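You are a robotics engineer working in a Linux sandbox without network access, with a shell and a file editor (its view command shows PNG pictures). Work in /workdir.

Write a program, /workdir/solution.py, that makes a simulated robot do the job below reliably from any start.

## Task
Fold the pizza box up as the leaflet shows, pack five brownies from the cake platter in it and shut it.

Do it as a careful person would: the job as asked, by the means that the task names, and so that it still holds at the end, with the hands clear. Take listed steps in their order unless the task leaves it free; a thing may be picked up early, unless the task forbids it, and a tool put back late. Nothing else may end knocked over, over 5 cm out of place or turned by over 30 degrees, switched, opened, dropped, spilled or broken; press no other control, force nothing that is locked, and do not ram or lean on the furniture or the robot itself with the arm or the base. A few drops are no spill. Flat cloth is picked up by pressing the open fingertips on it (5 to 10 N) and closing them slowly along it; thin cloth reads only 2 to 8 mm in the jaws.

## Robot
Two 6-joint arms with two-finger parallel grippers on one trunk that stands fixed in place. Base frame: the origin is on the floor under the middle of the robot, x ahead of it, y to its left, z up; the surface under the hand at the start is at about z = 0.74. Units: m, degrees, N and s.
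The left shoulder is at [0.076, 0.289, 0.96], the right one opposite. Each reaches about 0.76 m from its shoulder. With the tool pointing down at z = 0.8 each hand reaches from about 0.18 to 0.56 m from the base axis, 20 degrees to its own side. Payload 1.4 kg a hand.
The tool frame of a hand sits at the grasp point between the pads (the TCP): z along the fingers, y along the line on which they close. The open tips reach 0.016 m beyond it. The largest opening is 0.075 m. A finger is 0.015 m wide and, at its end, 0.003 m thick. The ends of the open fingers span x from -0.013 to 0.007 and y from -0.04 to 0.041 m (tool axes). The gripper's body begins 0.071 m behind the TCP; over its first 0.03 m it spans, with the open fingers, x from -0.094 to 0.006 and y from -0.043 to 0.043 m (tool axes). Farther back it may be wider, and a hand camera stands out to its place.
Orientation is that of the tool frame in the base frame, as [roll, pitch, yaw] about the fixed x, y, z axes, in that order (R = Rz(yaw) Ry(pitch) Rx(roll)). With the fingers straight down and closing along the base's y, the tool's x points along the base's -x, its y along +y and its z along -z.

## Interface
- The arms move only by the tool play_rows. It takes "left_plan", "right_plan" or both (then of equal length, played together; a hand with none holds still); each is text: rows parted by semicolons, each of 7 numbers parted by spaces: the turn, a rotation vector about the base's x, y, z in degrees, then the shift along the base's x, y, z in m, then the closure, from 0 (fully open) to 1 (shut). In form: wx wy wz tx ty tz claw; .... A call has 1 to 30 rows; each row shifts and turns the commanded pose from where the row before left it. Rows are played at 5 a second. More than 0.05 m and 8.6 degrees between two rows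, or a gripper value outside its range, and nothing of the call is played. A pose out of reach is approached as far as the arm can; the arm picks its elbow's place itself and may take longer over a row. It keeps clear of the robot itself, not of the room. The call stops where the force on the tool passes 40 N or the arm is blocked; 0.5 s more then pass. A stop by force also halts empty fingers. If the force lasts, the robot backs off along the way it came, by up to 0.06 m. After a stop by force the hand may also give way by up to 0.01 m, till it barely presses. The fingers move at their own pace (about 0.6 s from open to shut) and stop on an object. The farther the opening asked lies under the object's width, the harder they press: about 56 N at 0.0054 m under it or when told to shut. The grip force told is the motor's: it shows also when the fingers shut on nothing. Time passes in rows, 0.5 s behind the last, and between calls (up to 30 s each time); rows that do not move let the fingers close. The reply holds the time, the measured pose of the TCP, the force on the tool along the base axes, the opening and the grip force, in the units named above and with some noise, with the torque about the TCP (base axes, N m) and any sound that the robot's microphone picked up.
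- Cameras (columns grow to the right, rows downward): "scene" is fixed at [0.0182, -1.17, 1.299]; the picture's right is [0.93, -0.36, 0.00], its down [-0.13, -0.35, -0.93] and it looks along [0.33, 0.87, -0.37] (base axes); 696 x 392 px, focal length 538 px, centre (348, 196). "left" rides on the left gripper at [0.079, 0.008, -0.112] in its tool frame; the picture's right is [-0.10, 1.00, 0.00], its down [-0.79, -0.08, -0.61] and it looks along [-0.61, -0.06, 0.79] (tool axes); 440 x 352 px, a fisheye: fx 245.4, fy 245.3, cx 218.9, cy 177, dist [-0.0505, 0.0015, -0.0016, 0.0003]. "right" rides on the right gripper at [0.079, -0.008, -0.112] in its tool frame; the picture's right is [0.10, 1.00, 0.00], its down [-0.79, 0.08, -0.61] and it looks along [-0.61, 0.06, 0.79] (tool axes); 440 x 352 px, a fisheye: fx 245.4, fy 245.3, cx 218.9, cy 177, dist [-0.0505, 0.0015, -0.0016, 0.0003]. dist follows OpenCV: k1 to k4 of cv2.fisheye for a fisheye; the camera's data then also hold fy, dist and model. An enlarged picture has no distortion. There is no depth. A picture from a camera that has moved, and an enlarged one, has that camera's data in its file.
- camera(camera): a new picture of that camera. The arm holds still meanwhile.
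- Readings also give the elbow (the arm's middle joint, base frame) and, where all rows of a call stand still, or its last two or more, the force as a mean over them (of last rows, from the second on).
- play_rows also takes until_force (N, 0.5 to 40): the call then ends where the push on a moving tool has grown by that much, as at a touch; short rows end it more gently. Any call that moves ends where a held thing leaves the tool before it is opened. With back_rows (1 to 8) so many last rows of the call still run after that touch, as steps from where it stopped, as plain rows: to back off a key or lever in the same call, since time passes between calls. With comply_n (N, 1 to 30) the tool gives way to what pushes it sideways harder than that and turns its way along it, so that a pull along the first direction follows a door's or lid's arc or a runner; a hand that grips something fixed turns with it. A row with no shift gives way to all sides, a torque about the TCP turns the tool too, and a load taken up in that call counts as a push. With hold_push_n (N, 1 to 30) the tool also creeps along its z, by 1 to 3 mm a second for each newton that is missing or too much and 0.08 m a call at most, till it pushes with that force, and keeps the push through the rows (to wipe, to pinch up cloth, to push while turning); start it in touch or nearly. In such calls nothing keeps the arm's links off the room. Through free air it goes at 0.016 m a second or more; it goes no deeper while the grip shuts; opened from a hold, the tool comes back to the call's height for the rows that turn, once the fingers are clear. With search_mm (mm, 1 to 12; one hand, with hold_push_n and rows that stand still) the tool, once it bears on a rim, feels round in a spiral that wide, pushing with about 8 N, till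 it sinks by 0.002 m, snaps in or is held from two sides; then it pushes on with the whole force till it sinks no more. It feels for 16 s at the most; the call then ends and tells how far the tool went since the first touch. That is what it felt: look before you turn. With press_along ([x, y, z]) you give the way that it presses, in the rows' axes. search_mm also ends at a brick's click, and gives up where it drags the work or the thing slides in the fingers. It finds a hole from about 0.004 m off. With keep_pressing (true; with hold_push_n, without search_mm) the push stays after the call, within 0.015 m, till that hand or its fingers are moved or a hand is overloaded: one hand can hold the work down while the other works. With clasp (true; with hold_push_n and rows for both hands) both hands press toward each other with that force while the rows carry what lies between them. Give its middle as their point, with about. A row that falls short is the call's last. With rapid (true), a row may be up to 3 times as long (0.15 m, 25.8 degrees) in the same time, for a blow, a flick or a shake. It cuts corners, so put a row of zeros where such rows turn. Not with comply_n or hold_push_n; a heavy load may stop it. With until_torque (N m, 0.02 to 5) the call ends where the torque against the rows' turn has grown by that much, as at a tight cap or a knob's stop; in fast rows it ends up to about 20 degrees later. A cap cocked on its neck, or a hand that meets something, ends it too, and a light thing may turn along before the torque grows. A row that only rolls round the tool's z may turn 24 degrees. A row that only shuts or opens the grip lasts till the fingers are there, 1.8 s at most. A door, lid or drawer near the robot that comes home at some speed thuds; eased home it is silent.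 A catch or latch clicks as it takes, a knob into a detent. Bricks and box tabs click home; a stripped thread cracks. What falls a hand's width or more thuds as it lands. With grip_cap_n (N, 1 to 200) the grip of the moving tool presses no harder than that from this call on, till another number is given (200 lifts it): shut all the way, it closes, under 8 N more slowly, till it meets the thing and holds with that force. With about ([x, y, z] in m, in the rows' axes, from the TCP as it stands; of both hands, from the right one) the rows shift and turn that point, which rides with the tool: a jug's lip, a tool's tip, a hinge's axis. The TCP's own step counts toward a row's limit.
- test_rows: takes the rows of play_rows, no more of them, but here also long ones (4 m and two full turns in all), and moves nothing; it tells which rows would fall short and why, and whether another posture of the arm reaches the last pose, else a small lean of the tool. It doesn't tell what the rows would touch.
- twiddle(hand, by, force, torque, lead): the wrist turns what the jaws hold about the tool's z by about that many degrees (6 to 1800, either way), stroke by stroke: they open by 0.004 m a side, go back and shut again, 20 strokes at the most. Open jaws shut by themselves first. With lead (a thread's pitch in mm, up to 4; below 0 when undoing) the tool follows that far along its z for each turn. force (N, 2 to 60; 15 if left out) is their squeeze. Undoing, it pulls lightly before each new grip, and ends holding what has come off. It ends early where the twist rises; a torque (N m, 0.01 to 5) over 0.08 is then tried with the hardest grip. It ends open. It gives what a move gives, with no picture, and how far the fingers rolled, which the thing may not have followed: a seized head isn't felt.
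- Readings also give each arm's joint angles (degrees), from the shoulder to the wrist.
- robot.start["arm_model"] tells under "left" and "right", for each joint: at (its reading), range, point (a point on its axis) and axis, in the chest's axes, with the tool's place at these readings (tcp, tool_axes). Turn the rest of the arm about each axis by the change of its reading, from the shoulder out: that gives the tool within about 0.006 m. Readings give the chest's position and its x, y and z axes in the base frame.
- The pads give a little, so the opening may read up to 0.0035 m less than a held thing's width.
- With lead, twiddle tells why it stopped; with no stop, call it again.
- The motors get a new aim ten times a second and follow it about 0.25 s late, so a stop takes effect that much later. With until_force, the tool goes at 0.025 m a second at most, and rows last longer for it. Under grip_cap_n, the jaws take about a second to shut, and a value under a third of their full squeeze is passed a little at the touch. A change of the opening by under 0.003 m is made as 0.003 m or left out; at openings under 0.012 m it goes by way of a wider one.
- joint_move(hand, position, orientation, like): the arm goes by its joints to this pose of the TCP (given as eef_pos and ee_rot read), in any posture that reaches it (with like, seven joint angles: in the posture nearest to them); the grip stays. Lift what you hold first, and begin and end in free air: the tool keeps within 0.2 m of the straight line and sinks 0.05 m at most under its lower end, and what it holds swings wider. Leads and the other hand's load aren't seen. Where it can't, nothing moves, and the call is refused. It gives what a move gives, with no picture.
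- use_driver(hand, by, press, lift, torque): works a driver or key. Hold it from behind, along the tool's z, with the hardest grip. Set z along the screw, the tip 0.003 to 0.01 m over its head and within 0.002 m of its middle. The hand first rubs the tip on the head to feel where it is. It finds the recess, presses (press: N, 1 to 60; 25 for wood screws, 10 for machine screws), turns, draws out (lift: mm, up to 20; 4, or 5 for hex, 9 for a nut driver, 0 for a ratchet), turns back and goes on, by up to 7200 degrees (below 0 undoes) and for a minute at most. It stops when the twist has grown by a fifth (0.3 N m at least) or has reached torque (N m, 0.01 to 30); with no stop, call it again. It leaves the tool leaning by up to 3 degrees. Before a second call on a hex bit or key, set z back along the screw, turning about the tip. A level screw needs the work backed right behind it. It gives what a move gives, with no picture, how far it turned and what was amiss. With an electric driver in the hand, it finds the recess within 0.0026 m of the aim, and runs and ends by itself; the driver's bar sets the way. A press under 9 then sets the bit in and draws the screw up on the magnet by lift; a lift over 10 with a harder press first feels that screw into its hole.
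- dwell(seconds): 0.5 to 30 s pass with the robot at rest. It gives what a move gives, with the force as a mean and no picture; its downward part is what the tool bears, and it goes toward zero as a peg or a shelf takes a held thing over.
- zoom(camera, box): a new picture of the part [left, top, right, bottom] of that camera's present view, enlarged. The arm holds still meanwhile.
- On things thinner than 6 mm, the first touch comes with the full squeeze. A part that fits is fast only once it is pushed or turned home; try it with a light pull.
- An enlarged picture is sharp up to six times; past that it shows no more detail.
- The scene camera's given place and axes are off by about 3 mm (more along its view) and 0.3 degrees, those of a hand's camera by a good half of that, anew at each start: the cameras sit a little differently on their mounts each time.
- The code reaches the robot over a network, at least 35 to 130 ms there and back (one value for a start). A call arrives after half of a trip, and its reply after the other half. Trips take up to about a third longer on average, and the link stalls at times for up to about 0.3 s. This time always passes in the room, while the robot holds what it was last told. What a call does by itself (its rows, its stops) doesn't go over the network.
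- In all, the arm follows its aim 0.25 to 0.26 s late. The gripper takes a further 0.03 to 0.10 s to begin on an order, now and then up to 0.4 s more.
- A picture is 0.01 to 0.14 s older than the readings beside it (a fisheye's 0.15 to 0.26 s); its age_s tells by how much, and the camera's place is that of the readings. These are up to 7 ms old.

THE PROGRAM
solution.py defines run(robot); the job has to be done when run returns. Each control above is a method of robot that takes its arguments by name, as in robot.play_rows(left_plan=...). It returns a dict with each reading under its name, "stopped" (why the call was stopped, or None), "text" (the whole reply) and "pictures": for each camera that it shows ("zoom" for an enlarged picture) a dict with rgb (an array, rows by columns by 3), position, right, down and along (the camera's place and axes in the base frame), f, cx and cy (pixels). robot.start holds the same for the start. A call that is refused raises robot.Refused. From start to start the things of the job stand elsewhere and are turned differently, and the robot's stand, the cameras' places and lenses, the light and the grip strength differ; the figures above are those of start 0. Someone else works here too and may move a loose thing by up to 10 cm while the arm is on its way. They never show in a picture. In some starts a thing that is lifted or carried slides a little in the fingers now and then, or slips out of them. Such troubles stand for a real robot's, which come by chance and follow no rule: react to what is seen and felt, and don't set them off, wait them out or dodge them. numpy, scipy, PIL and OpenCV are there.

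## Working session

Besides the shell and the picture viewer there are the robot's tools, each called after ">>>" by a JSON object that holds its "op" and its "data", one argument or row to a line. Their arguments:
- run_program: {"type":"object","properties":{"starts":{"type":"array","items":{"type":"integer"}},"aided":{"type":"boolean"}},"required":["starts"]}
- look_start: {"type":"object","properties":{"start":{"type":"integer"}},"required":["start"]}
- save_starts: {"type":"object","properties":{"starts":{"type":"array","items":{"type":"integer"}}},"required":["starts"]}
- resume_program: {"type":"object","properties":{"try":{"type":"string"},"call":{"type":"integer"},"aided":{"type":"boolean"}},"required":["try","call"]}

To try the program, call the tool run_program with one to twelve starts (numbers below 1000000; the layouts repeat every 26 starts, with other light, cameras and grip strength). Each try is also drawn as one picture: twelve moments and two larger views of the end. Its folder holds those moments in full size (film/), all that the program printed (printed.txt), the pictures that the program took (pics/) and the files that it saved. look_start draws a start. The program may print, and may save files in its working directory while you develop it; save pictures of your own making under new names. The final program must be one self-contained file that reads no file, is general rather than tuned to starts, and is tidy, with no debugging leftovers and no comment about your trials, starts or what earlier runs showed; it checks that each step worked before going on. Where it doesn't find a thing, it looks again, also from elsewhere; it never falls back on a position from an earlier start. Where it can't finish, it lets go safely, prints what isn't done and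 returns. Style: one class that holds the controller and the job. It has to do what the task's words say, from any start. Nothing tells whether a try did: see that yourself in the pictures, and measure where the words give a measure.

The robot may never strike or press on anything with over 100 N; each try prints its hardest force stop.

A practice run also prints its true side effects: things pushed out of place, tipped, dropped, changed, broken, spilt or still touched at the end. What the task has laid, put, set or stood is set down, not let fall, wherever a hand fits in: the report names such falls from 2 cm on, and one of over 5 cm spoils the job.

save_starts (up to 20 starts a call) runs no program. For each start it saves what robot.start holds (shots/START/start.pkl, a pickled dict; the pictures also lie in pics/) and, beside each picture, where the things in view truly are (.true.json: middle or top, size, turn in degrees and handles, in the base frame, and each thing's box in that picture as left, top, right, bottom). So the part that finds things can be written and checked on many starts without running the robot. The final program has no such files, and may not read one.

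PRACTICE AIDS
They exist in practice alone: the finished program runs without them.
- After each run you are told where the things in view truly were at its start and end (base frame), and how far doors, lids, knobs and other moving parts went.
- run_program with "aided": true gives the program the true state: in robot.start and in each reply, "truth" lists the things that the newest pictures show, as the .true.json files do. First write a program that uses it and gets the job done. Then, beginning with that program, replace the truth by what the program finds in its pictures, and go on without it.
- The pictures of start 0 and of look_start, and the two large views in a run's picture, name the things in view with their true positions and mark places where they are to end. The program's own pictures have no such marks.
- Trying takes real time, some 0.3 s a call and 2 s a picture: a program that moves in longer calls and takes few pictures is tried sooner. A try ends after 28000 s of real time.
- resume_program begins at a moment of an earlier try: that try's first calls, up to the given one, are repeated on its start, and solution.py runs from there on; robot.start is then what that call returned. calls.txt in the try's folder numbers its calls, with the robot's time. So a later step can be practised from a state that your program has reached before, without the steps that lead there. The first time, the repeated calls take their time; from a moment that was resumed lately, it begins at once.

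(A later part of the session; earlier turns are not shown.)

```bash
cd /workdir; cat src/d_job.py src/e_two.py src/f_wall.py
```

```text
    # ------------------------------------------------------------ laying the box ready for a step

    def survey(self):
        """Find the blank and the platter, and calibrate both arms on the blank from several sides."""
        first = self.search('right', self.snap('right'))
        self.reset(BOX, first, vec(0.03, 0.03, 0.1))
        for hand in HANDS:
            self.park(OTHER[hand])
            middle = SIDE[hand] * (self.state[BOX][1] - 0.09)
            for x, y, *pose in ((0.28, 0.05, 0.22, 0, -6), (0.33, 0.17, 0.16, -80, 0), (0.36, 0.05, 0.1, 35, 5)):
                self.overhead(hand, x, np.clip(middle + y, 0.03, 0.35), *pose)
                picture = self.look(hand)
                self.learn_fingertips(hand, picture)
                self.note_brownies(hand, picture)
        if len(self.loose) < 3:
            self.seek_brownies()
        if not self.loose:
            raise GiveUp('no brownies are to be seen')
        self.platter_edge = np.median([brownie[0] for brownie in self.loose]) - 0.036
        self.table_edge = self.platter_edge - WORK_DEPTH

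    def rim(self):
        """Points on the edges of all panels, in the box frame."""
        turns, shifts = fold_blank(self.state[FOLDS])
        return apply(turns[RIM_PANEL], RIM_POINT) + shifts[RIM_PANEL]

    def obstacles(self):
        return self.rim()[self.rim()[:, 2] > 0.008][::2]

    def room(self, places):
        """How many mm the box would have to spare at these places, toward the platter and the table's edge."""
        rim, (x, _, yaw) = self.rim()[::2], places.T
        far = (np.outer(np.cos(yaw), rim[:, 0]) - np.outer(np.sin(yaw), rim[:, 1]) - 0.008 * (rim[:, 2] > 0.012)).max(1)
        return 1000 * np.minimum(self.platter_edge - far - x + 0.004, x + np.minimum(0.1 * np.sin(yaw), 0) - self.table_edge - 0.035)

    def over_table(self, way):
        """How many mm the fingers keep off the platter and, where they are down on the table, off its edge."""
        x, _, z = np.moveaxis(way.tcp + TIP[2] * way.tool[..., 2] - TABLE * Z, -1, 0)
        half = (np.asarray(way.width) / 2 + 0.005) * np.abs(way.tool[..., 0, 1])
        return 1000 * np.minimum(self.platter_edge - x - half + 0.5 * np.maximum(z - 0.03, 0), x - half - self.table_edge + (z > 0.008))

    def reach(self, hand, ways, places):
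        """The least margin of a hand's waypoints, were the box at each of the places."""
        there = self.carried(stack(ways), places[:, None])
        return np.minimum(self.margin(hand, there), self.over_table(there)).min(1)

    def bench(self):
        """The place of the box (x, y, yaw) where both arms reach all of it."""
        return vec(min(0.376, self.platter_edge - 0.134), 0, 0)

    def places(self, turning=True):
        """Where the box is and where else it might stand, with the effort of getting it there."""
        here = self.state[BOX]
        places = np.array([here, *product(self.bench()[0] + np.arange(-0.096, 0.15, 0.012), np.arange(-0.1, 0.21, 0.05),
                                          np.radians(range(-21, 22, 7)) if turning else here[2:])])
        places = places[(self.room(places) > 0) | np.all(places == here, 1)]
        effort = np.abs(places - here) @ [15, 10, 2] + np.any(places != here, 1) + 0.2 * np.maximum(12 - self.room(places), 0)
        return places, effort + np.abs(places - self.bench()) @ [70, 45, 25]

    def plan(self, choices, places=None, effort=0):
        """The best of the choices, where the box is or else at one of the places: its score, itself and the place."""
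        places, best = self.state[None, BOX].copy() if places is None else places, (-np.inf,)
        for choice in sorted(choices, key=lambda choice: choice.cost):
            if 12 - choice.cost - np.min(effort) > best[0]:
                phases = choice.phases()
                margin = self.reach(choice.hand, phases[0][:1] + [way for phase in phases for way in phase[::-5]], places)
                scores = np.minimum(np.minimum(margin, 12), 3 * margin) - choice.cost - effort
                best = max(best, (scores.max(), choice, places[scores.argmax()]), key=lambda entry: entry[0])
        return best

    def arrange(self, choices, braced=False):
        """Pick one of the choices, move the box to where that is in reach, and bring the hands to their posts."""
        if not braced:
            self.let_go()
        for attempt in range(5):
            score, choice, place = self.plan(choices)
            if score < -4 - 3 * attempt:
                self.let_go()
                self.make_way(choices)
                continue
            self.glide(choice.hand, choice.phases()[0][0])
            self.look(choice.hand)
            if np.linalg.norm((self.state[BOX] - place) * [1, 1, 0.2]) > 0.025:
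                self.let_go()
            elif not braced or self.bracing or self.brace(OTHER[choice.hand]):
                return choice
        raise GiveUp('the box cannot be brought to where it can be worked on')

    def make_way(self, choices):
        """Move the box to where one of the choices is in reach: by a side that is up, or else with a finger on it."""
        handles = [side for side in SIDES if self.angle(side) > 40]
        target = self.plan(choices, *self.places(bool(handles)))[2]
        movers = ([choice for side in handles for choice in self.side_choices(self.grip_phases, side)] if handles else
                  [Choice(0.1 * pitch + 20 * np.hypot(*spot), hand, partial(self.drag_phases, vec(*spot, CARD), turn(X, -SIDE[hand] * pitch) @ attitude(pitch=pitch)))
                   for hand, spot, pitch in product(HANDS, product((0, -0.05, 0.05), (0, -0.06, 0.06)), (0, 12, 24))])
        mover = self.plan([choice._replace(cost=choice.cost + self.strain(choice.hand, choice.phases()[1][-1], target[None])[0])
                           for choice in movers])[1]
        self.glide(mover.hand, mover.phases()[0][0])
        self.look(mover.hand)
        if not handles:
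            self.drag(mover, target)
        elif self.grip_side(mover):
            self.take_along(mover.hand, choices)
            self.release(mover.hand)
        self.look(mover.hand)

    def strain(self, hand, way, places):
        """A cost for the places that a hand can barely follow the box to."""
        return 2 * np.maximum(6 - self.reach(hand, [way], places), 0)

    def take_along(self, hand, choices):
        """Slide the box that a hand grips to the best place for one of the choices, and tell which that is."""
        places, effort = self.places()
        _, choice, place = self.plan(choices, places, effort + self.strain(hand, self.aim[hand], places))
        if np.any(place != self.state[BOX]):
            path = np.linspace(self.state[BOX], place, 4)[1:]
            self.move({hand: [self.carried(self.aim[hand], stop) for stop in path]}, step=0.02, still=1)
            self.state[BOX] = place
            self.disturb(0.004, 2)
        return choice

    def release(self, hand):
        """Open the jaws a little and lift them off the standing panel that they grip."""
        way = self.aim[hand]._replace(width=0.03, wrench=np.zeros(6))
        self.settle({hand: [way, way._replace(tcp=way.tcp - 0.04 * way.tool[:, 2]), lifted(way, 0.085)]}, 0.03)
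        self.disturb(0.002, 1)

    def drag_phases(self, spot, tool):
        """Waypoints to come over a spot of the box's floor, and to press on it with the shut fingers."""
        at = partial(self.way, tool=tool, width=0)
        return [[at(spot + up * Z) for up in (0.1, 0.02)],
                [at(spot + up * Z) for up in (0.012, 0.006, 0)] + [at(spot, force=-press * Z) for press in (3, 6, 10)]]

    def drag(self, choice, place):
        """Slide the flat blank to a place with a finger on it."""
        hand, (above, down) = choice.hand, choice.phases()
        self.settle({hand: above}, 0.01)
        self.move({hand: down})
        start, shift = self.true_pose(hand, loaded=True)[0], np.r_[(place - self.state[BOX])[:2], 0]
        pull = 5.5 * shift / (np.linalg.norm(shift) + 0.002) - 10 * Z
        pulling = down[-1]._replace(wrench=np.r_[pull, cross(down[-1].tool @ TIP, pull)])
        self.move({hand: [pulling, pulling._replace(tcp=pulling.tcp + 1.08 * shift)]}, step=0.014, still=2)
        end = pulling._replace(tcp=self.true_pose(hand, loaded=True)[0], wrench=0.5 * down[-1].wrench)
        self.settle({hand: [end, lifted(end, 0.006), lifted(end, 0.11)._replace(width=OPEN)]}, 0.03)
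        self.state[BOX][:2] += (end.tcp - start)[:2]
        self.disturb(0.008, 4)

    def brace_way(self, hand):
        return self.way(vec(-0.015, 0.078 * SIDE[hand], CARD), attitude(roll=-18 * SIDE[hand]), 0, force=-20 * Z)

    def brace(self, hand):
        """Hold the box's floor down with a hand's shut fingers. Tells whether they got there."""
        way = self.brace_way(hand)
        if self.settle({hand: self.over_the_box(hand, lifted(way, 0.02))}, 0.008, step=0.06, by_joints=True):
            self.move({hand: [lifted(way, height) for height in (0.012, 0.006, 0)]
                       + [way._replace(wrench=share * way.wrench) for share in (0.15, 0.35, 0.65, 1)]})
            self.bracing.add(hand)
            self.disturb(0.002, 0.5)
            self.observe(OTHER[hand], self.snap(OTHER[hand]))
        return hand in self.bracing

    def let_go(self):
        """Lift the hand that holds the box down, if one does."""
        for hand in self.bracing:
            way = self.aim[hand]._replace(tcp=self.true_pose(hand, loaded=True)[0])
            self.settle({hand: [self.aim[hand]._replace(wrench=0.4 * way.wrench), lifted(way, 0.006), lifted(way, 0.1)]}, 0.03)
            self.disturb(0.002, 0.5)
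        self.bracing.clear()

    # ------------------------------------------------------------ lifting a panel off the table

    def pinch_way(self, hinge, along, tool, lean=0.0, width=OPEN, press=0, up=0.0, squeeze=0.0):
        """The jaws are astride of a panel that lies nearly flat, with the inner fingertip on the panel's parent."""
        panel, inset = PANELS[hinge], OPEN - 0.005 - BREADTH[hinge] * cos(self.angle(hinge))
        spot = panel.hinge + along * np.abs(cross(panel.outward, Z)) - inset * panel.outward + (CARD + up) * Z
        return self.way(spot, turn(cross(panel.outward, Z), lean) @ tool, width - squeeze,
                        TIP - np.sign(tool[:, 1] @ panel.outward) * (width / 2 + 0.001) * Y,
                        -press * (Z + 0.1 * (lean > 3) * panel.outward))

    def pinch_phases(self, hinge, along, tool):
        """Waypoints to come over a flat panel, to press beside its crease, and to come away after leaning over."""
        at = partial(self.pinch_way, hinge, along, tool)
        return [[at(up=0.085), at(up=0.012)], [at(up=up) for up in (0.008, 0.004, 0)] + [at(press=press) for press in (4, 9, 14)],
                [at(35, 0.07, 7)], [at(35, press=3), at(35, up=0.006), at(17, up=0.03), at(up=0.085)]]

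    def pinch(self, choice):
        """Lift a panel's edge: catch it with the outer fingertip, and lean the hand over on the inner one.
        Tells whether the edge stayed in the jaws."""
        hand, (above, down, ease, away), (hinge, _, tool) = choice.hand, choice.phases(), choice.phases.args
        at, rest, breadth = partial(self.pinch_way, *choice.phases.args), self.angle(hinge), BREADTH[hinge]
        catch, hold = (6, 3.2) if hinge in WALL else (14, 14) if rest < 7 else (10, 10)      # a light grip bends the wall's top
        press, crease = 22, cross(PANELS[hinge].outward, Z)
        self.settle({hand: above[1:]}, 0.0025)
        self.move({hand: down}, still=1)
        tilt = (-2.2 - np.degrees(self.in_box(hand, TIP)[1][2, 1]) * np.sign(tool[:, 1] @ PANELS[hinge].outward)) * (rest < 7)
        self.move({hand: [at(tilt / 2, press=14), at(tilt, press=15), at(tilt, press=19), at(tilt, press=press)]})
        for _ in range(3 * (rest < 7)):                    # tilt on till the outer finger, too, bears on the table
            if self.reading[hand + '_ft_torque'] @ self.box_frame()[1] @ crease < -0.028 * self.reading[hand + '_contact_force'][2]:
                tilt -= 1.1
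                self.move({hand: [at(tilt, press=press)]})
        self.move({hand: [at(tilt, OPEN - 0.005, press, squeeze=0.013)]}, still=2, grip_cap_n=catch)
        inset, share = self.width(hand) - breadth * cos(rest), np.linspace(0, 1, 10)[1:]
        height = np.minimum(breadth * sin(rest) + inset * sin(35 * share), 0.8 * breadth)
        widths = inset * cos(35 * share) + np.sqrt(breadth ** 2 - height ** 2)
        asked = np.maximum(widths - 0.008 - 0.004 * share, 0.046)
        self.move({hand: [at(lean, width, press, squeeze=width - goal) for lean, width, goal in zip(35 * share, widths, asked)]},
                  step=0.05, grip_cap_n=hold)
        held = self.width(hand) > asked[-1] + 0.005
        self.settle({hand: ease + away}, 0.03, grip_cap_n=200)
        self.disturb(0.004, 1.5)
        self.expect(hinge, max(rest, 0) + 12, 12)
        self.look(hand)
        return held

    # ------------------------------------------------------------ the sides

    @staticmethod
    def side_choices(phases, side, pitches=(0, 12, 25)):
        """Ways to work on a side: with either hand, somewhere along it, the tool leaning toward the hand's own side."""
        return [Choice(15 * abs(along) + 0.08 * pitch + (yaw == 90 * SIDE[hand]), hand,
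                       partial(phases, side, along, turn(X, -SIDE[hand] * pitch) @ attitude(yaw)))
                for hand, along, yaw, pitch in product(HANDS, (0, 0.035, -0.035, 0.07, -0.07), (90, -90), pitches)]

    def side_way(self, side, along, tool, angle, depth, moment=0, press=2):
        """The shut jaws hold a side at an angle, their tips so far from its crease."""
        panel = PANELS[side]
        swing = turn(cross(panel.outward, Z), angle - 90)
        way = self.way(panel.hinge + along * Y + CARD / 2 * Z + depth * swing[:, 2], swing @ tool, 0, force=-press * Z)
        return way._replace(wrench=way.wrench + np.r_[NONE, moment * self.box_frame()[1] @ cross(panel.outward, Z)])

    def grip_phases(self, side, along, tool):
        """Waypoints to come astride of a side whose edge is off the table, and to shut the jaws, which stands it up."""
        panel, rest = PANELS[side], self.angle(side)
        edge, height = BREADTH[side] * cos(rest) + 0.01, np.clip(BREADTH[side] * sin(rest) - 0.019, 0.004, 0.02)

        bear = np.interp(rest, (30, 60), (6, 0))

        def at(share, up=0.0, press=0):
            width = share * min(edge + 0.02, OPEN)
            return self.way(panel.hinge + along * Y + (0.003 + share * (edge - 0.003)) * panel.outward + (height + up) * Z,
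                            turn(cross(Z, panel.outward), 4 * share) @ tool, width,
                            TIP + np.sign(tool[:, 1] @ panel.outward) * width / 2 * Y, -press * Z)

        return [[at(1, 0.09), at(1, 0.04), at(1)], [at(share, press=bear) for share in np.linspace(7 / 8, 0, 8)]
                + [self.side_way(side, along, tool, 90, height + 0.004, press=bear)]]

    def twist_side_phases(self, side, along, tool, depth=0.02):
        """Waypoints to turn a gripped side over till its ears meet the floor, and to stand it up again."""
        at = partial(self.side_way, side, along, tool, depth=depth)
        return [[at(angle, moment=np.interp(angle, (90, 125, 150), (0.1, 0.25, 0.5))) for angle in np.linspace(90, 150, 7)],
                [at(angle) for angle in (130, 110, 90)]]

    def grip_side(self, choice):
        """Take hold of a side and tell whether that worked."""
        hand, (above, shut) = choice.hand, choice.phases()
        self.settle({hand: above[1:2]}, 0.003)
        self.move({hand: above[2:]}, step=0.02, still=1)
        self.move({hand: shut[:-1]}, grip_cap_n=30)
        self.move({hand: shut[-1:]}, still=2, grip_cap_n=200)
        self.disturb(0.006, 2)
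        if self.layers(hand) == 1:
            self.aim[hand] = self.side_way(*choice.phases.args, 90, self.depth(hand))._replace(wrench=shut[-1].wrench)
            self.move({hand: [self.side_way(*choice.phases.args, 90, self.depth(hand))]})
            return True
        self.release(hand)
        self.expect(choice.phases.args[0], self.angle(choice.phases.args[0]) + 10, 12)
        return False

    def depth(self, hand):
        """How far the fingertips are over the crease of the upright side that they grip."""
        return self.in_box(hand, TIP)[0][2] - CARD / 2

    def layers(self, hand):
        """How many layers of card a hand's shut jaws hold."""
        return np.searchsorted([0.001, 0.0036, 0.009], self.width(hand))

    def twist_side(self, side, then):
        """Grip a side, turn it over so far that it springs back upright, and leave the box ready for what comes then."""
        places, effort = self.places()
        grips = [grip for grip in self.side_choices(self.grip_phases, side) if self.plan([grip])[0] > -8] or self.side_choices(self.grip_phases, side)
        twists = [grip._replace(phases=partial(self.twist_side_phases, *grip.phases.args)) for grip in grips]
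        twist = self.plan(twists, places, effort)[1]
        grip = self.arrange([grips[twists.index(twist)]._replace(cost=-8)])
        if self.grip_side(grip):
            depth = self.depth(grip.hand)
            self.take_along(grip.hand, [twist])
            over, back = twist.phases(depth=depth)
            self.move({grip.hand: over}, still=3)
            self.move({grip.hand: back}, still=1)
            self.expect(side, 80, 4)
            if self.layers(grip.hand) == 1:
                self.take_along(grip.hand, then)
            else:
                self.expect(side, 65, 18)
            self.release(grip.hand)
            for ear in EARS:
                if PANELS[ear].parent == side:
                    self.expect(ear, -15, 12)
        self.look(grip.hand)

    def fold_sides(self):
        """The side comes first whose edge is best within reach, and that lets the other one be brought there."""
        sides = SIDES[::1 if self.table_edge < 0.205 else -1]
        pinches = [self.side_choices(self.pinch_phases, side, (0,)) for side in sides]
        for side, choices, then in zip(sides, pinches, (pinches[1], self.wall_choices())):
            for _ in range(9):
                if self.angle(side) < 16:
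                    self.pinch(self.arrange(choices))
                elif self.angle(side) < 71:
                    self.twist_side(side, then)
            if self.angle(side) < 66:
                raise GiveUp('the %s does not stay up' % side)

    # ------------------------------------------------------------ the ears

    def posed(self, name, angles):
        """Rotation and shift that take a panel from the flat blank into the box frame, with some hinges at these angles."""
        folds = self.state[FOLDS].copy()
        folds[[HINGES.index(hinge) for hinge in angles]] = np.radians(list(angles.values()))
        return (part[NAMES.index(name)] for part in fold_blank(folds))

    def behind(self, ear, angle, tool, lever, off, push):
        """The waypoint at which the shut fingers touch the back of an ear, so far from its crease."""
        panel, (rotation, shift) = PANELS[ear], self.posed(ear, {ear: angle})
        tip, back = rotation @ (panel.hinge + lever * panel.outward) + shift, -rotation[:, 2]
        tip[2] = max(tip[2] + np.interp(angle, (-10, 30), (0.008, 0)), 0.02)
        normals, distances = finger_faces(0)
        edge = (RIM_POINT[RIM_PANEL == NAMES.index(ear)] @ rotation.T + shift - tip) @ tool + TIP
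        rates = normals @ (back @ tool)
        crossings = (edge @ normals.T - distances) / np.where(np.abs(rates) < 1e-6, 1e-6, rates)
        enter, leave = np.where(rates > -1e-6, crossings, -1).max(1), np.where(rates > -1e-6, 1, crossings).min(1)
        clear = max([np.abs(back @ tool) @ vec(0.008, 0.003, 0), *leave[leave > enter]])
        return self.way(tip + (clear + CARD / 2 + off) * back, tool, 0, force=-push * back)

    def ear_phases(self, ear, pitch):
        """Waypoints to come down behind an ear, to push it right over, and to let it spring back."""
        start, sense, end = self.angle(ear), np.sign(PANELS[ear].hinge[:2]).prod(), EAR_PUSH[ear.split()[1]]

        def at(angle, off=0.0, push=0.0):
            yaw = np.interp(angle, (-25, 5, 30, 150), (0, -25, -25, 5) if 'near' in ear else (0, 0, 0, 25))
            lever = min(np.interp(angle, (70, 130), (0.054, 0.049)), np.interp(angle - start, (-4, 0, 25), (0.026, 0.042, 0.054)))
            return self.behind(ear, angle, turn(Y, -pitch) @ attitude(sense * yaw), lever, off, push)

        down = at(start - np.clip(2 * self.doubt(ear), 4, 20), 0.009)
        return [[lifted(down, 0.08), lifted(down, 0.04), down],
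                [at(angle, push=np.interp(angle - start, (0, 30, 190), (0.3, 0.9, 1.9))) for angle in np.linspace(start, end, end // 12)],
                [at(0.85 * end, 0.003), at(0.7 * end, 0.006), at(0.58 * end, 0.009), lifted(at(0.58 * end, 0.009), 0.08)]]

    def fold_ear(self, ear):
        """Push an ear in with one hand, while the other holds the box down."""
        hand = 'left' if 'front' in ear else 'right'
        if hand in self.bracing:
            self.let_go()
        choices = [Choice(0.15 * pitch, hand, partial(self.ear_phases, ear, pitch)) for pitch in (0, 12, 24)]
        above, over, back = self.arrange(choices, braced=True).phases()
        self.settle({hand: above[1:2]}, 0.004)
        self.move({hand: above[2:] + over}, step=0.025, still=2)
        self.settle({hand: back}, 0.03)
        self.disturb(0.003, 1)
        self.expect(ear, EAR_PUSH[ear.split()[1]] / 2, 20)
        self.look(hand)

    def fold_ears(self):
        for ear in EARS * 3:
            if self.angle(ear) < 0.4 * EAR_PUSH[ear.split()[1]]:
                self.fold_ear(ear)
        if min(map(self.angle, EARS)) < 45:
            raise GiveUp('an ear does not stay folded in')

    def inspect(self, guesses):
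        """Look at the whole box from above, and measure the hinges that have a guess (angle, spread) anew."""
        self.let_go()
        self.glide('left', self.way(vec(0, 0.13, 0.15), attitude(-80), OPEN))
        for hinge, guess in guesses.items():
            self.expect(hinge, *guess)
        self.look('left')
        for hinge in guesses:
            if self.doubt(hinge) > 5:
                self.expect(hinge, self.angle(hinge), 4.5)

    # ------------------------------------------------------------ the front wall

    def wall_way(self, y, z, lean, width, push=0, lift=0, finger=-1, x=-8):
        """The tip of the inner (-1) or outer (1) finger is at y, z across the front wall. Lengths are in mm."""
        return self.way(vec(x, y, z) / 1000, turn(X, -lean) @ attitude(), width / 1000,
                        TIP + finger * width / 2000 * Y, vec(0, -push, lift))

    def wall_choices(self):
        return [Choice(0, 'left', lambda: self.pinch_phases('inner wall', -0.022, attitude()) + self.roll_phases())]

    def lift_inner_wall(self, least=7):
        """Pinch the inner wall till its edge stays off the table, so that a finger can get under it."""
        for _ in range(6):
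            if sum(map(self.angle, WALL)) < least:
                self.expect('wall top', 2, 2)
                if self.pinch(self.arrange([Choice(0, 'left', partial(self.pinch_phases, 'inner wall', -0.022, attitude()))])):
                    self.expect('inner wall', max(self.angle('inner wall'), least), 3)

    def heel_way(self, z, width, press=0, pitch=-27, x=-62):
        """The jaws are astride of the rolled wall, so slanted that the heel of the gripper's body is over its top."""
        return self.way(vec(x, 98, z) / 1000, attitude(pitch=pitch), width / 1000, force=-press * Z, at=HEEL)

    def roll_phases(self):
        return [[self.wall_way(*step) for step in steps] for steps in (COME, HOOK, DUCK, RAISE, SHIFT, OVER, PRESS, HOLD, EASE, FOLD, DESCEND)
                ] + [[self.heel_way(16, 0, 27)], [self.heel_way(100, 27, pitch=0)]]

    def inner_tip(self):
        """Where the left hand's inner fingertip is in the box frame, in mm."""
        return 1000 * self.in_box('left', TIP - self.width('left') / 2 * Y)[0]

    def stroke(self, steps, step=0.012, still=1, **options):
        self.move({'left': [self.wall_way(*values) for values in steps]}, step, still, **options)

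    def roll(self):
        """Roll the front wall over the ears. Tells whether its two layers have met."""
        self.settle({'left': self.arrange([Choice(0, 'left', self.roll_phases)], braced=True).phases()[0]}, 0.002)
        self.stroke(HOOK, still=0)                         # get under the inner wall and crease it
        self.stroke(DUCK, 0.025, 0)
        self.stroke(RAISE)                                 # get under the front wall and stand it up
        self.stroke(SHIFT, 0.02, 0)
        self.stroke(OVER, 0.008)                           # lay the inner wall on the ears
        for _ in range(3):
            self.stroke(PRESS, 0.008)                      # pressed down, the ears stand the sides upright
            self.stroke(HOLD)                              # the outer finger pins them there with the front wall
            self.stroke(EASE)                              # relieved, the ears spring back against it
            self.stroke(FOLD)
            if self.inner_tip()[2] < 44:
                break
        self.stroke(DESCEND, 0.008)
        self.move({'left': [self.wall_way(80, 22, 2, 22, -1, -6), self.wall_way(92, 22, 2, 12, -2, -8)._replace(width=0)]},
                  step=0.008, still=4, grip_cap_n=20)
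        if 0.012 < self.width('left') < 0.022:
            self.move({'left': [self.aim['left']]}, still=4, grip_cap_n=35)
        return self.width('left') < 0.016

    def lock(self):
        """With the jaws round the rolled wall, press its top down till the tabs click into their slots."""
        heel = self.heel_way
        self.move({'left': [heel(22, 13, pitch=0, x=-8), heel(30, 13, pitch=-14), heel(30, 13), heel(18, 13)]}, step=0.012, still=1)
        for press in (22, 27, 32):
            if self.clicks < 2:
                self.move({'left': [heel(16, 0, press)]}, step=0.012, still=5, grip_cap_n=8)
        self.move({'left': [heel(16, 16, 29)] * (self.clicks >= 2) or [heel(20, 16)]}, step=0.012, still=5, grip_cap_n=200)
        self.move({'left': [heel(26, 27), heel(40, 27, pitch=-14)]}, step=0.02)

    def holds_wall(self):
        return 0.0065 < self.width('left') < 0.0102

    def fold_front_wall(self):
        self.clicks = 0
        for attempt in range(5):
            self.lift_inner_wall(7 + 5 * attempt)
            if self.roll():
                self.lock()
            self.settle({'left': [self.aim['left']._replace(width=0.027, wrench=np.zeros(6)), self.heel_way(100, 27, pitch=0, x=-30)]},
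                        0.03, grip_cap_n=200)
            self.disturb(0.003, 1)
            if self.clicks >= 2:
                for hinge in SIDES + EARS[2:] + WALL:
                    self.expect(hinge, 89.5, 2)
                return
            self.inspect(dict(zip(WALL, ((45, 14), (40, 10), (30, 22)))))
        raise GiveUp('the front wall does not lock')
```

```bash
cd /workdir; cat src/g_lid.py src/h_pack.py src/i_shut.py src/z_run.py
```

```text
    # ------------------------------------------------------------ the back wall and the lid

    # For a panel as the blank lies flat: a point of its crease, the jaws astride of it, the corner of the jaws
    # that is nearest to the crease, and how far from the crease that corner grips.
    ASTRIDE = {
        'far back ear': (vec(0.146, -0.098, 0), turn(Y, 90) @ attitude(90), vec(-0.027, 0, -0.012), 0),
        'near back ear': (vec(-0.146, -0.098, 0), turn(Y, -90) @ attitude(90), vec(-0.027, 0, -0.012), 0),
        'far wing': (vec(0.092, -0.308, 0), turn(Z, 24) @ attitude(roll=90), vec(0.007, 0, 0.016), 0.025),
        'near wing': (vec(-0.092, -0.308, 0), turn(Z, -24) @ turn(Y, 180) @ attitude(roll=90), vec(0.007, 0, 0.016), 0.025),
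        'flap': (vec(0, -0.3457, 0), turn(Z, -25) @ attitude(roll=90), vec(0.002, 0, 0.016), 0.014),
    }

    def jaw_way(self, hinge, raised, twist, width, off=0.0, up=0.0, bent=None, pull=0):
        """The jaws are astride of a panel of the lid, which is twisted so far; off and up take them away from it."""
        crease, tool, lead, reach = self.ASTRIDE[hinge]
        rotation, shift = self.posed('lid', {'back wall': raised, 'lid': self.angle('lid') if bent is None else bent})
        swing = turn(cross(PANELS[hinge].outward, Z), twist)
        return self.way(rotation @ (crease + reach * swing @ PANELS[hinge].outward + up * Z) + shift, rotation @ swing @ tool,
                        width, lead + off * Z, -pull * rotation[:, 1], lead)

    def vee_way(self, hinge, raised, slant, width, gap=0.0, off=0.0, depth=0.03):
        """One finger is behind a panel's parent, gap away from it, and the other beyond the standing panel."""
        (crease, tool, lead, _), panel = self.ASTRIDE[hinge], PANELS[hinge]
        rotation, shift = self.posed(panel.parent, {'back wall': raised})
        return self.way(rotation @ (crease - depth * panel.outward - (CARD / 2 + gap) * Z) + shift,
                        rotation @ turn(cross(panel.outward, Z), -slant) @ tool, width,
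                        lead + vec(0, -np.sign(tool[2, 1]) * max(width, 0.006) / 2, off))

    def wall_grip(self, height=17, width=0.0, press=0):
        """The left hand's jaws are astride of the front wall, their tips so many mm up; it may hold the box down."""
        return self.way(vec(-16, 98, height) / 1000, attitude(), width, force=-press * Z, at=TIP - 0.06 * Y * (press > 5))

    def twist_phases(self, hinge, raised, bend):
        """Waypoints to grip a panel of the raised lid, to twist it over and back to where it rests, and to let go."""
        rest, settled = self.angle('back wall'), 0.6 * bend - 6
        first = 28 * (hinge == 'near wing')
        return [[self.jaw_way(hinge, rest, first, OPEN, 0.085, 0.04), self.jaw_way(hinge, rest, first, OPEN, 0.08)],
                [self.jaw_way(hinge, rest, first, 0.065)], [self.jaw_way(hinge, rest, first, 0)],
                [self.jaw_way(hinge, rest + (raised - rest) * min(2 * share, 1), first + share * (bend - first), 0)
                 for share in np.linspace(0, 1, 11)],
                [self.jaw_way(hinge, raised + share * (rest - raised), bend + share * (settled - bend), 0) for share in (0.25, 0.5, 0.75, 1)],
                [self.jaw_way(hinge, rest, settled, 0.025, off) for off in (0, 0.04, 0.08)]]

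    def squeeze_phases(self, hinge, raised):
        """Waypoints to come astride of a standing panel and its parent, to squeeze them flat and to let go."""
        rest, vee = self.angle('back wall'), partial(self.vee_way, hinge)
        slant, gap, depth = (55, 0.006, 0.03) if 'ear' in hinge else (0, 0.018, 0.056)
        return [[vee(rest, slant, OPEN, gap, off) for off in (0.078, 0.062)], [vee(rest, slant, OPEN, gap)],
                [vee((rest + raised) / 2, (slant + 48) / 2, OPEN), vee(raised, 48, OPEN)],
                [vee(raised, *step, depth=depth) for step in ((46, 0.062), (38, 0.052), (22, 0.038))]
                + [vee(raised, *step, depth=(depth + 0.03) / 2) for step in ((8, 0.022), (0, 0.008))],
                [vee(raised, 0, 0, depth=(depth + 0.03) / 2)],
                [vee(raised, 0, 0.03), vee(raised, 0, OPEN), vee((rest + raised) / 2, 0, OPEN), vee(rest, 0, OPEN, gap),
                 vee(rest, 0, OPEN, gap, 0.07)]]

    def take_box(self, height=17, opening=0.045):
        """Grip the front wall with the left hand."""
        for _ in range(3):
            self.glide('left', self.wall_grip(100, opening))
            self.look('left')
            if self.settle({'left': [self.wall_grip(65, opening)]}, 0.003):
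                self.move({'left': [self.wall_grip(height, opening)]}, step=0.02)
                self.move({'left': [self.wall_grip(height)]}, still=2, grip_cap_n=200)
                self.holding = self.holds_wall()
                if self.holding:
                    return
                self.leave_box(height, opening)
        raise GiveUp('the front wall cannot be gripped')

    def leave_box(self, height=17, opening=0.04):
        self.bracing.clear()
        self.holding = False
        self.settle({'left': [self.wall_grip(height), self.wall_grip(height, opening), self.wall_grip(75, opening)]}, 0.03, step=0.02)
        self.disturb(0.002, 0.5)

    def hold_still(self, press, height=17):
        """Have the left hand, which grips the front wall, bear down on the table."""
        self.move({'left': [self.wall_grip(height), self.wall_grip(height, press=press)]}, step=0.012)
        self.bracing.add('left')

    def present(self, x, y, yaw, tilt):
        """Take the box that the left hand grips to a place, and stand it there, tipped on its front edge."""
        self.bracing.clear()
        self.state[TILT] = np.radians(max(tilt, 7))
        ways = [lifted(self.wall_grip(), 0.008)]
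        self.state[BOX] = x, y, np.radians(yaw)
        self.settle({'left': ways + [lifted(self.wall_grip(), 0.008)]}, 0.004, step=0.025)
        self.reset(TILT, np.radians(tilt), np.radians(2 * (tilt > 0)))
        self.hold_still(3 if tilt else 14)
        self.disturb(0.006, 2)
        if not self.holds_wall():
            self.reset(TILT, 0, 0)
            self.leave_box()
            self.disturb(0.02, 6)
            self.take_box()
            self.present(x, y, yaw, tilt)

    def stand_back(self, x, y, height, tool=None):
        """Take the right hand in a straight line to a place that is clear of the lid."""
        self.settle({'right': [Way(vec(x, y, TABLE + height), self.aim['right'].tool if tool is None else tool, OPEN, np.zeros(6))]},
                    0.03, step=0.05)

    def peer(self, way):
        self.settle({'right': self.over_the_box('right', way) if self.angle('back wall') < 10 else [way]}, 0.01, step=0.05)
        self.observe('right', self.snap('right'))

    def twist(self, hinge, raised, bend):
        """Grip a panel of the lid and bend it over."""
        for _ in range(3):
            self.peer(self.twist_phases(hinge, raised, bend)[0][0])
            near, around, grip, twist, back, away = self.twist_phases(hinge, raised, bend)
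            self.settle({'right': near[1:] + around}, 0.004)
            self.move({'right': grip}, still=2)
            if self.layers('right') != 1:
                self.move({'right': around + near[1:]}, step=0.02)
                self.expect('back wall', self.angle('back wall'), 7)
                continue
            self.move({'right': twist}, step=0.02, still=2)
            held = self.layers('right') == 1
            self.move({'right': back + away}, step=0.02)
            self.expect(hinge, *((0.6 * bend - 12, 6) if held else (35, 20)))
            self.expect('back wall', self.angle('back wall'), 5)
            if held:
                return
        raise GiveUp('the %s cannot be gripped' % hinge)

    def squeeze(self, hinge, raised):
        """Squeeze a standing panel flat against its parent, so that it springs back to a right angle."""
        for _ in range(3):
            self.peer(self.squeeze_phases(hinge, raised)[0][0])
            near, around, slant, close, flat, away = self.squeeze_phases(hinge, raised)
            self.settle({'right': near[1:] + around}, 0.004)
            self.move({'right': slant + close}, step=0.014)
            self.move({'right': flat}, still=3)
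            held = self.layers('right') == 2
            self.settle({'right': away}, 0.03, step=0.025)
            self.expect(hinge, *((94, 4.5) if held else (65, 15)))
            if held:
                return
            self.disturb(0.006, 2)
        raise GiveUp('the %s does not stay folded in' % hinge)

    def lid_way(self, across, pitch, raised, bent, along, lean, off=0.0, push=0.0):
        """The shut fingers touch the lid's outer face, so far along it from its hinge."""
        rotation, shift = self.posed('lid', {'back wall': raised, 'lid': bent})
        spot, yaw = vec(across, -0.1525 - along, -CARD / 2 - 0.002 - off), np.interp(lean, (40, 70), (0, -20))
        return self.way(rotation @ spot + shift, turn(X, self.state[TILT] * 180 / np.pi) @ turn(Y, -pitch) @ attitude(yaw, roll=lean), 0,
                        force=push * (rotation[:, 2] + 0.5 * rotation[:, 1] * (bent < 60)))

    RISE = ((45, 0, 0.165, 72), (62, 3, 0.16, 70), (80, 8, 0.15, 68), (92, 17, 0.14, 64))     # as lid_way takes them

    def raise_back_wall(self, x):
        """Tip the box, put a finger under its lid, let the box down again and push the lid upright."""
        at = partial(self.lid_way, -0.02, 0)
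        for _ in range(3):
            self.glide('right', Way(vec(0.36, -0.33, TABLE + 0.26), attitude(-35, roll=72), 0, np.zeros(6)), 0.03)
            self.present(x, 0.16, 0, 32)
            raised = max(self.angle('back wall') - 4, -4)
            self.settle({'right': [at(raised, -2, along, 72, 0.035) for along in (0.275, 0.2)]}, 0.006, step=0.04)
            plans = {hand: [] for hand in HANDS}
            for tilt in np.linspace(32, 0, 6):
                self.reset(TILT, np.radians(tilt), 0)
                plans['left'].append(self.wall_grip(press=3))
                plans['right'].append(at(max(38 - 1.2 * tilt, raised), 0, 0.185, 72))
            self.move(plans, step=0.015)
            self.hold_still(14)
            self.move({'right': [at(*step, push=1) for step in self.RISE]}, step=0.02, still=2)
            self.settle({'right': [at(*step) for step in self.RISE[::-1]] + [at(24, 0, along, 72, 0.02) for along in (0.18, 0.27)]},
                        0.03, step=0.03)
            self.stand_back(0.33, -0.25, 0.32, attitude(-25, roll=50))
            self.disturb(0.006, 2)
            self.expect('lid', -1, 2)
            self.expect('back wall', 24, 10)
            self.observe('right', self.snap('right'))
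            if self.angle('back wall') > 14:
                return
        raise GiveUp('the back wall does not stay up')

    def fold_lid(self):
        """With the box in the left hand, crease the back wall, the wings and the flap."""
        x = np.clip(0.355, self.table_edge + 0.04, self.platter_edge - 0.14)
        self.take_box()
        self.present(x, 0.08, 0, 0)
        for ear in EARS[:2]:
            self.squeeze(ear, 0)
        self.raise_back_wall(x)
        self.present(x, 0.3, -22, 14)
        self.twist('far wing', 28, 168)
        self.stand_back(x - 0.065, -0.08, 0.31)
        self.present(x, 0.25, -10, 13)
        self.twist('near wing', 30, 168)
        self.stand_back(0.33, -0.24, 0.32, attitude(-25, roll=60))
        self.present(x, 0.14, 8, 6)
        self.twist('flap', 20, 123)
        self.squeeze('flap', 60)
        self.stand_back(0.36, -0.33, 0.26, attitude(-25, roll=70))
        self.present(max(0.29, self.platter_edge - 0.274), 0.12, 0, 0)
        self.leave_box()
        self.expect('back wall', 24, 7)

    # ------------------------------------------------------------ packing the brownies

    # Two columns of slots: X, the Y where a brownie comes down, and the Y that it is then moved up to.
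    SLOTS = [(x, *ys) for ys in ((-0.04, -0.058), (0.018, -0.005), (0.056, 0.048)) for x in (0.04, -0.04)]
    SNUG = 0.04                                            # the opening that holds a brownie with about 4 N

    def easiest(self, choices, clear=True, least=-np.inf):
        """The choice whose waypoints are best within reach and clear of the box, or None if none scores the least."""
        rim, best = self.obstacles(), (least, None)
        for choice in sorted(choices, key=lambda choice: choice.cost):
            if 12 - choice.cost > best[0]:
                ways = stack(choice.phases())
                margin = min(self.margin(choice.hand, ways).min(), self.leeway(ways, rim).min() if clear else np.inf)
                best = max(best, (min(margin, 12, 3 * margin) - choice.cost, choice), key=lambda entry: entry[0])
        return best[1]

    @staticmethod
    def astride(spot, heading, pitch, short, width, up=0.0):
        """The jaws are astride of a brownie that stands on spot, their tips so far short of its middle."""
        tool = attitude(heading, pitch)
        tip = spot + (up + 0.001 + 0.007 * sin(pitch)) * Z - short * turn(Z, heading)[:, 0]
        return Way(tip - tool @ TIP, tool, width, np.zeros(6))

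    def pick_ways(self, heading, pitch, short, spot):
        """Waypoints to look at a brownie from higher up and from close by, to stand astride of it and to lift it."""
        at = partial(self.astride, spot, heading, pitch, short)
        return [at(0.07, 0.11), at(0.07, 0.04), at(0.07), at(self.SNUG, 0.075)]

    def place_ways(self, heading, pitch, short, slot):
        """Waypoints to bring a brownie over a slot, down, up to its neighbour, to let go and to come away."""
        origin, axes = self.box_frame()
        down, home = (origin + axes @ vec(slot[0], y, CARD) for y in slot[1:])
        return [self.astride(spot, heading + np.degrees(self.state[BOX][2]), pitch, short, width, up) for spot, width, up in (
            (down, 0.047, 0.075), (down, 0.047, 0.003), (home, 0.047, 0.002), (home, 0.047, -0.001), (home, 0.062, 0), (home, 0.062, 0.08))]

    def spot_brownie(self, hand, near, reach):
        """Look for the brownie that is nearest to a spot: its spot and yaw, and how its spot shifts with its height."""
        picture = self.snap(hand)
        found = self.find_brownies(hand, picture, near[2] - TABLE, near[:2], vec(reach, reach))
        found = found[(found[:, 3] > 0.6) & ~self.is_packed(found)]
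        if not len(found):
            return None
        x, y, yaw, _ = found[np.linalg.norm(found[:, :2] - near[:2], axis=1).argmin()]
        ray = self.eye(hand, picture, self.state)[0] - vec(x, y, near[2] + BROWNIE[2])
        return vec(x, y, near[2]), yaw, ray / ray[2]

    def pick(self, spot, yaw):
        """Lift the brownie that is near a spot. Tells which hand holds it and how, or None."""
        for _ in range(3):
            turns = (0,) if spot[0] > self.platter_edge else (0, 90, -90)
            choice = self.easiest([
                Choice(0.12 * pitch + 0.4 * abs(skew) + 500 * short + 0.01 * abs(quarter), hand,
                       partial(self.pick_ways, yaw + quarter + skew, pitch, short, spot))
                for hand, quarter, skew, pitch, short in product(HANDS, turns, (0, 7, -7, 14, -14), range(8, 57, 6), (0, 0.009))], least=-30)
            if not choice:
                return None
            hand, grip = choice.hand, choice.phases.args[:3]
            self.park(OTHER[hand])
            self.glide(hand, choice.phases()[0], 0.01)
            first = self.spot_brownie(hand, spot, 0.12)
            if not first:
                return None
            planned, (spot, yaw, slope) = vec(*spot[:2], yaw / 400), first
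            if np.abs(planned - [*spot[:2], yaw / 400]).max() > 0.03:
                continue
            self.settle({hand: self.pick_ways(*grip, spot)[1:2]}, 0.004)
            second = self.spot_brownie(hand, spot, 0.04)
            if not second or np.linalg.norm(second[0] - spot) > 0.015:
                continue
            parallax = second[2] - slope
            spot = second[0] + second[2] * np.clip(parallax @ (spot - second[0]) / (parallax @ parallax + 0.1), -0.008, 0.008)
            _, close, around, up = self.pick_ways(*grip, spot)
            self.settle({hand: [close]}, 0.003)
            self.move({hand: [around]}, step=0.015, still=1)
            self.move({hand: [around._replace(width=self.SNUG)]}, step=0.1, still=4, grip_cap_n=5)
            if self.holds(hand):
                self.move({hand: [up]}, step=0.02)
                if self.holds(hand):
                    return hand, *grip[1:]
                self.move({hand: [around._replace(width=self.SNUG, tcp=around.tcp + 0.024 * Z)]}, step=0.02)
            self.move({hand: [self.aim[hand]._replace(width=around.width), up._replace(width=around.width)]})
        return None

    def holds(self, hand):
        return self.reading[hand + '_gripper_force'] > 1.2 and self.width(hand) > 0.03

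    def carry(self, hand, way):
        """Take what the hand holds to a waypoint, as low as the box lets it."""
        start, rim = self.aim[hand], self.obstacles()
        tools = spin(np.linspace(0, 1, 12)[:, None] * rotvec_of(way.tool @ start.tool.T)) @ start.tool
        for height in np.arange(0, 0.13, 0.02):
            if self.leeway(Way(np.linspace(start.tcp, way.tcp, 12) + height * Z, tools, 0.06, None), rim).min() > 18:
                break
        self.settle({hand: [lifted(start, height), lifted(way, height), way][:3 if height else 2]}, 0.003)

    def place(self, hand, picked, short, slot):
        """Set the brownie that a hand holds, picked at some pitch, down in a slot."""
        choice = self.easiest([Choice(0.2 * abs(pitch - picked) + 0.1 * pitch, hand, partial(self.place_ways, heading, pitch, short, slot))
                               for heading, pitch in product((90, -90), range(0, 46, 5))])
        self.carry(hand, choice.phases()[0]._replace(width=self.SNUG))
        self.observe(hand, self.snap(hand))
        *ways, released, away = choice.phases()
        above, down, *home = (way._replace(width=self.SNUG) for way in ways)
        if self.holds(hand):
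            self.settle({hand: [above]}, 0.003)
            self.move({hand: [down]}, step=0.02, still=1)
            self.move({hand: home}, step=0.01, still=1)
            self.move({hand: [released]}, step=0.1, still=2)
        self.move({hand: [away]})
        self.disturb(0.002, 0.5)

    def on_floor(self, brownies):
        """Where brownies (rows that begin with x, y) are in the box frame."""
        origin, axes = self.box_frame()
        return (brownies[:, :2] - origin[:2]) @ axes[:2, :2]

    def is_packed(self, brownies):
        """Which brownies lie in one of the box's columns, clear of where the lid's wings and flap go."""
        across, along = self.on_floor(brownies).T
        return (np.abs(np.abs(across) - 0.042) < 0.02) & (np.abs(along + 0.008) < 0.069)

    def look_in(self, hand):
        """The brownies that are seen in the box."""
        choice = self.easiest([Choice(0.1 * pitch + 2 * np.linalg.norm(rotvec_of(attitude(heading) @ self.aim[hand].tool.T)), hand,
                                      lambda tool=attitude(heading, pitch): [self.way(NONE, tool, OPEN, 0.21 * Z)])
                               for heading, pitch in product((90, 45, 0, -45, -90), (0, 10, 20, 30))])
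        self.glide(hand, choice.phases()[0])
        found = self.find_brownies(hand, self.look(hand), CARD, self.state[BOX][:2], vec(0.11, 0.11))
        return found[np.abs(self.on_floor(found)).max(1) < 0.085]

    def note_brownies(self, hand, picture):
        """Add the brownies that a picture shows outside the box's columns to those that are known."""
        for brownie in self.find_brownies(hand, picture, PLATTER, vec(0.48, 0), vec(0.3, 0.42)):
            if brownie[3] > 0.6 and not self.is_packed(brownie[None])[0]:
                self.loose = [known for known in self.loose if np.linalg.norm(known[:2] - brownie[:2]) > 0.042] + [brownie]

    def seek_brownies(self):
        """Look over the platter and the table with both hands."""
        self.loose = []
        for hand in HANDS:
            self.park(OTHER[hand])
            for x, pitch in ((min(self.platter_edge - 0.17, 0.48), 35), (0.33, 0)):
                self.overhead(hand, x, 0.1, 0.24, -10, pitch)
                self.note_brownies(hand, self.snap(hand))

    def pack(self):
        """Bring brownies into the box till five are seen in it."""
        inside, self.loose = np.zeros((0, 4)), []
        for _ in range(12):
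            taken = self.on_floor(inside)
            free = [slot for slot in self.SLOTS if np.all(np.any(np.abs(taken - slot[:2]) > (0.062, 0.046), 1))]
            astray = inside[~self.is_packed(inside)]
            if not self.loose and not len(astray):
                self.seek_brownies()
            self.loose.sort(key=lambda brownie: -brownie[1])
            if not free or not (self.loose or len(astray)):
                break
            x, y, yaw, _ = astray[0] if len(astray) else self.loose.pop()
            held = self.pick(vec(x, y, TABLE + (PLATTER if x > self.platter_edge else 0.002)), yaw)
            if held:
                self.place(*held, free[0])
            inside = self.look_in(held[0] if held else 'left' if y > 0 else 'right')
            if len(inside) >= 5 and self.is_packed(inside).all():
                return
        if len(inside) < 5:
            raise GiveUp('only %d brownies are in the box' % len(inside))

    # ------------------------------------------------------------ shutting the lid

    def shut_phases(self, across, pitch, raised=88):
        """Waypoints to get under the lid, to stand it up, to ease off, to lead the wings and then the flap in,
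        to press the lid down near its front edge and to come away."""
        rest, at = self.angle('back wall'), partial(self.lid_way, across, pitch)
        return [[at(rest, 0, 0.27, 72, 0.03), at(rest, 0, 0.165, 72, 0.022)],
                [at(*step, push=1) for step in ((rest + 8, 0, 0.165, 72), *self.RISE)],
                [at(90, 9, 0.14, 64, push=0.5)],
                [at(*step, push=2) for step in ((92, 28, 0.13, 58), (92, 42, 0.12, 50), (92, 55, 0.11, 40))],
                [at(*step, push=3) for step in ((raised + 2, 66, 0.105, 32), (raised, 76, 0.1, 27))]
                + [at(raised, 90, 0.1, 22, push=push) for push in (4, 8)],
                [at(90, 90, 0.1, 20, push=2), at(90, 90, 0.1, 18, 0.012), at(90, 90, 0.165, 12, 0.014)]
                + [at(90, 90, 0.165, 12, push=push) for push in (0, 5, 12)],
                [at(90, 90, 0.165, 12, off) for off in (0.004, 0.03, 0.12)]]

    def backstop(self, *steps):
        """Move the shut fingers of the left hand in front of the front wall, by steps of y and z in mm."""
        self.settle({'left': [self.wall_way(y, z, 35, 0, x=-16) for y, z in steps]}, 0.004, step=0.02)

    def lower_lid(self):
        """Push the lid over with the right hand, while the left one keeps the box from tipping and sliding."""
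        choice = self.easiest([Choice(60 * abs(across) + 0.1 * pitch, 'right', partial(self.lid_path, across, pitch))
                               for across, pitch in product((0, 0.025, 0.05, -0.03, -0.06), (0, 12, 24))], False)
        self.park('right')
        self.take_box(28, 0.03)
        self.hold_still(12, 28)
        under, rise, ease, wings, _, press, away = self.shut_phases(*choice.phases.args)
        self.glide('right', lifted(under[0], 0.12))
        self.settle({'right': under}, 0.005)
        self.move({'right': rise + ease}, step=0.016, still=1)
        self.leave_box(28, 0.03)
        self.backstop((125, 70), (112, 27))
        self.move({'left': [self.wall_way(106, 27, 35, 0, x=-16)]}, step=0.01)
        for raised in (88, 82, 76):
            self.move({'right': wings}, step=0.012, still=1)
            flap = self.shut_phases(*choice.phases.args, raised)[4]
            self.move({'right': flap}, step=0.01, still=4)
            if self.in_box('right', TIP)[0][2] < 0.066:
                break
            self.move({'right': flap[1::-1]}, step=0.014)
            wings = wings[-1:]
        self.backstop((135, 50), (230, 150))
        self.move({'right': press}, step=0.014, still=3)
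        self.settle({'right': away}, 0.03, step=0.012)
        self.disturb(0.008, 3)

    def lid_path(self, across, pitch):
        return [way for phase in self.shut_phases(across, pitch) for way in (phase[0], phase[-1])]

    def shut(self):
        self.lower_lid()
        self.park('right')
        for hinge in ('back wall', 'far wing', 'near wing', 'flap'):
            self.expect(hinge, 90, 3)
        self.inspect({'lid': (80, 14)})
        if self.angle('back wall') + self.angle('lid') < 171:
            raise GiveUp('the lid does not stay shut')

    # ------------------------------------------------------------ the whole job

    def retire(self):
        """Let go of the box and take both hands out of the way."""
        self.move({'right': [self.aim['right']._replace(width=OPEN, wrench=np.zeros(6))]} if self.holding else
                  {hand: [self.aim[hand]] for hand in HANDS}, still=1, grip_cap_n=200)
        if self.holding:
            self.settle({'right': [lifted(self.aim['right'], 0.05)]}, 0.03)
            self.park('right')
            self.reset(TILT, 0, 0)
            self.leave_box()
        self.let_go()
        for hand in HANDS:
            self.park(hand)

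    def steps(self):
        return [('find the blank and the brownies', self.survey), ('fold the sides up', self.fold_sides),
                ('lift the edge of the inner wall', self.lift_inner_wall), ('fold the ears in', self.fold_ears),
                ('roll the front wall over the ears', self.fold_front_wall),
                ('crease the back wall, the wings and the flap', self.fold_lid), ('pack five brownies', self.pack),
                ('shut the lid', self.shut)]

    def run(self):
        steps = self.steps()
        try:
            while steps:
                steps[0][1]()
                del steps[0]
        except (GiveUp, self.robot.Refused) as trouble:
            print('Stopped: %s. Not done: %s.' % (trouble, '; '.join(name for name, _ in steps)))
        self.retire()


def run(robot):
    PizzaBoxJob(robot).run()
```

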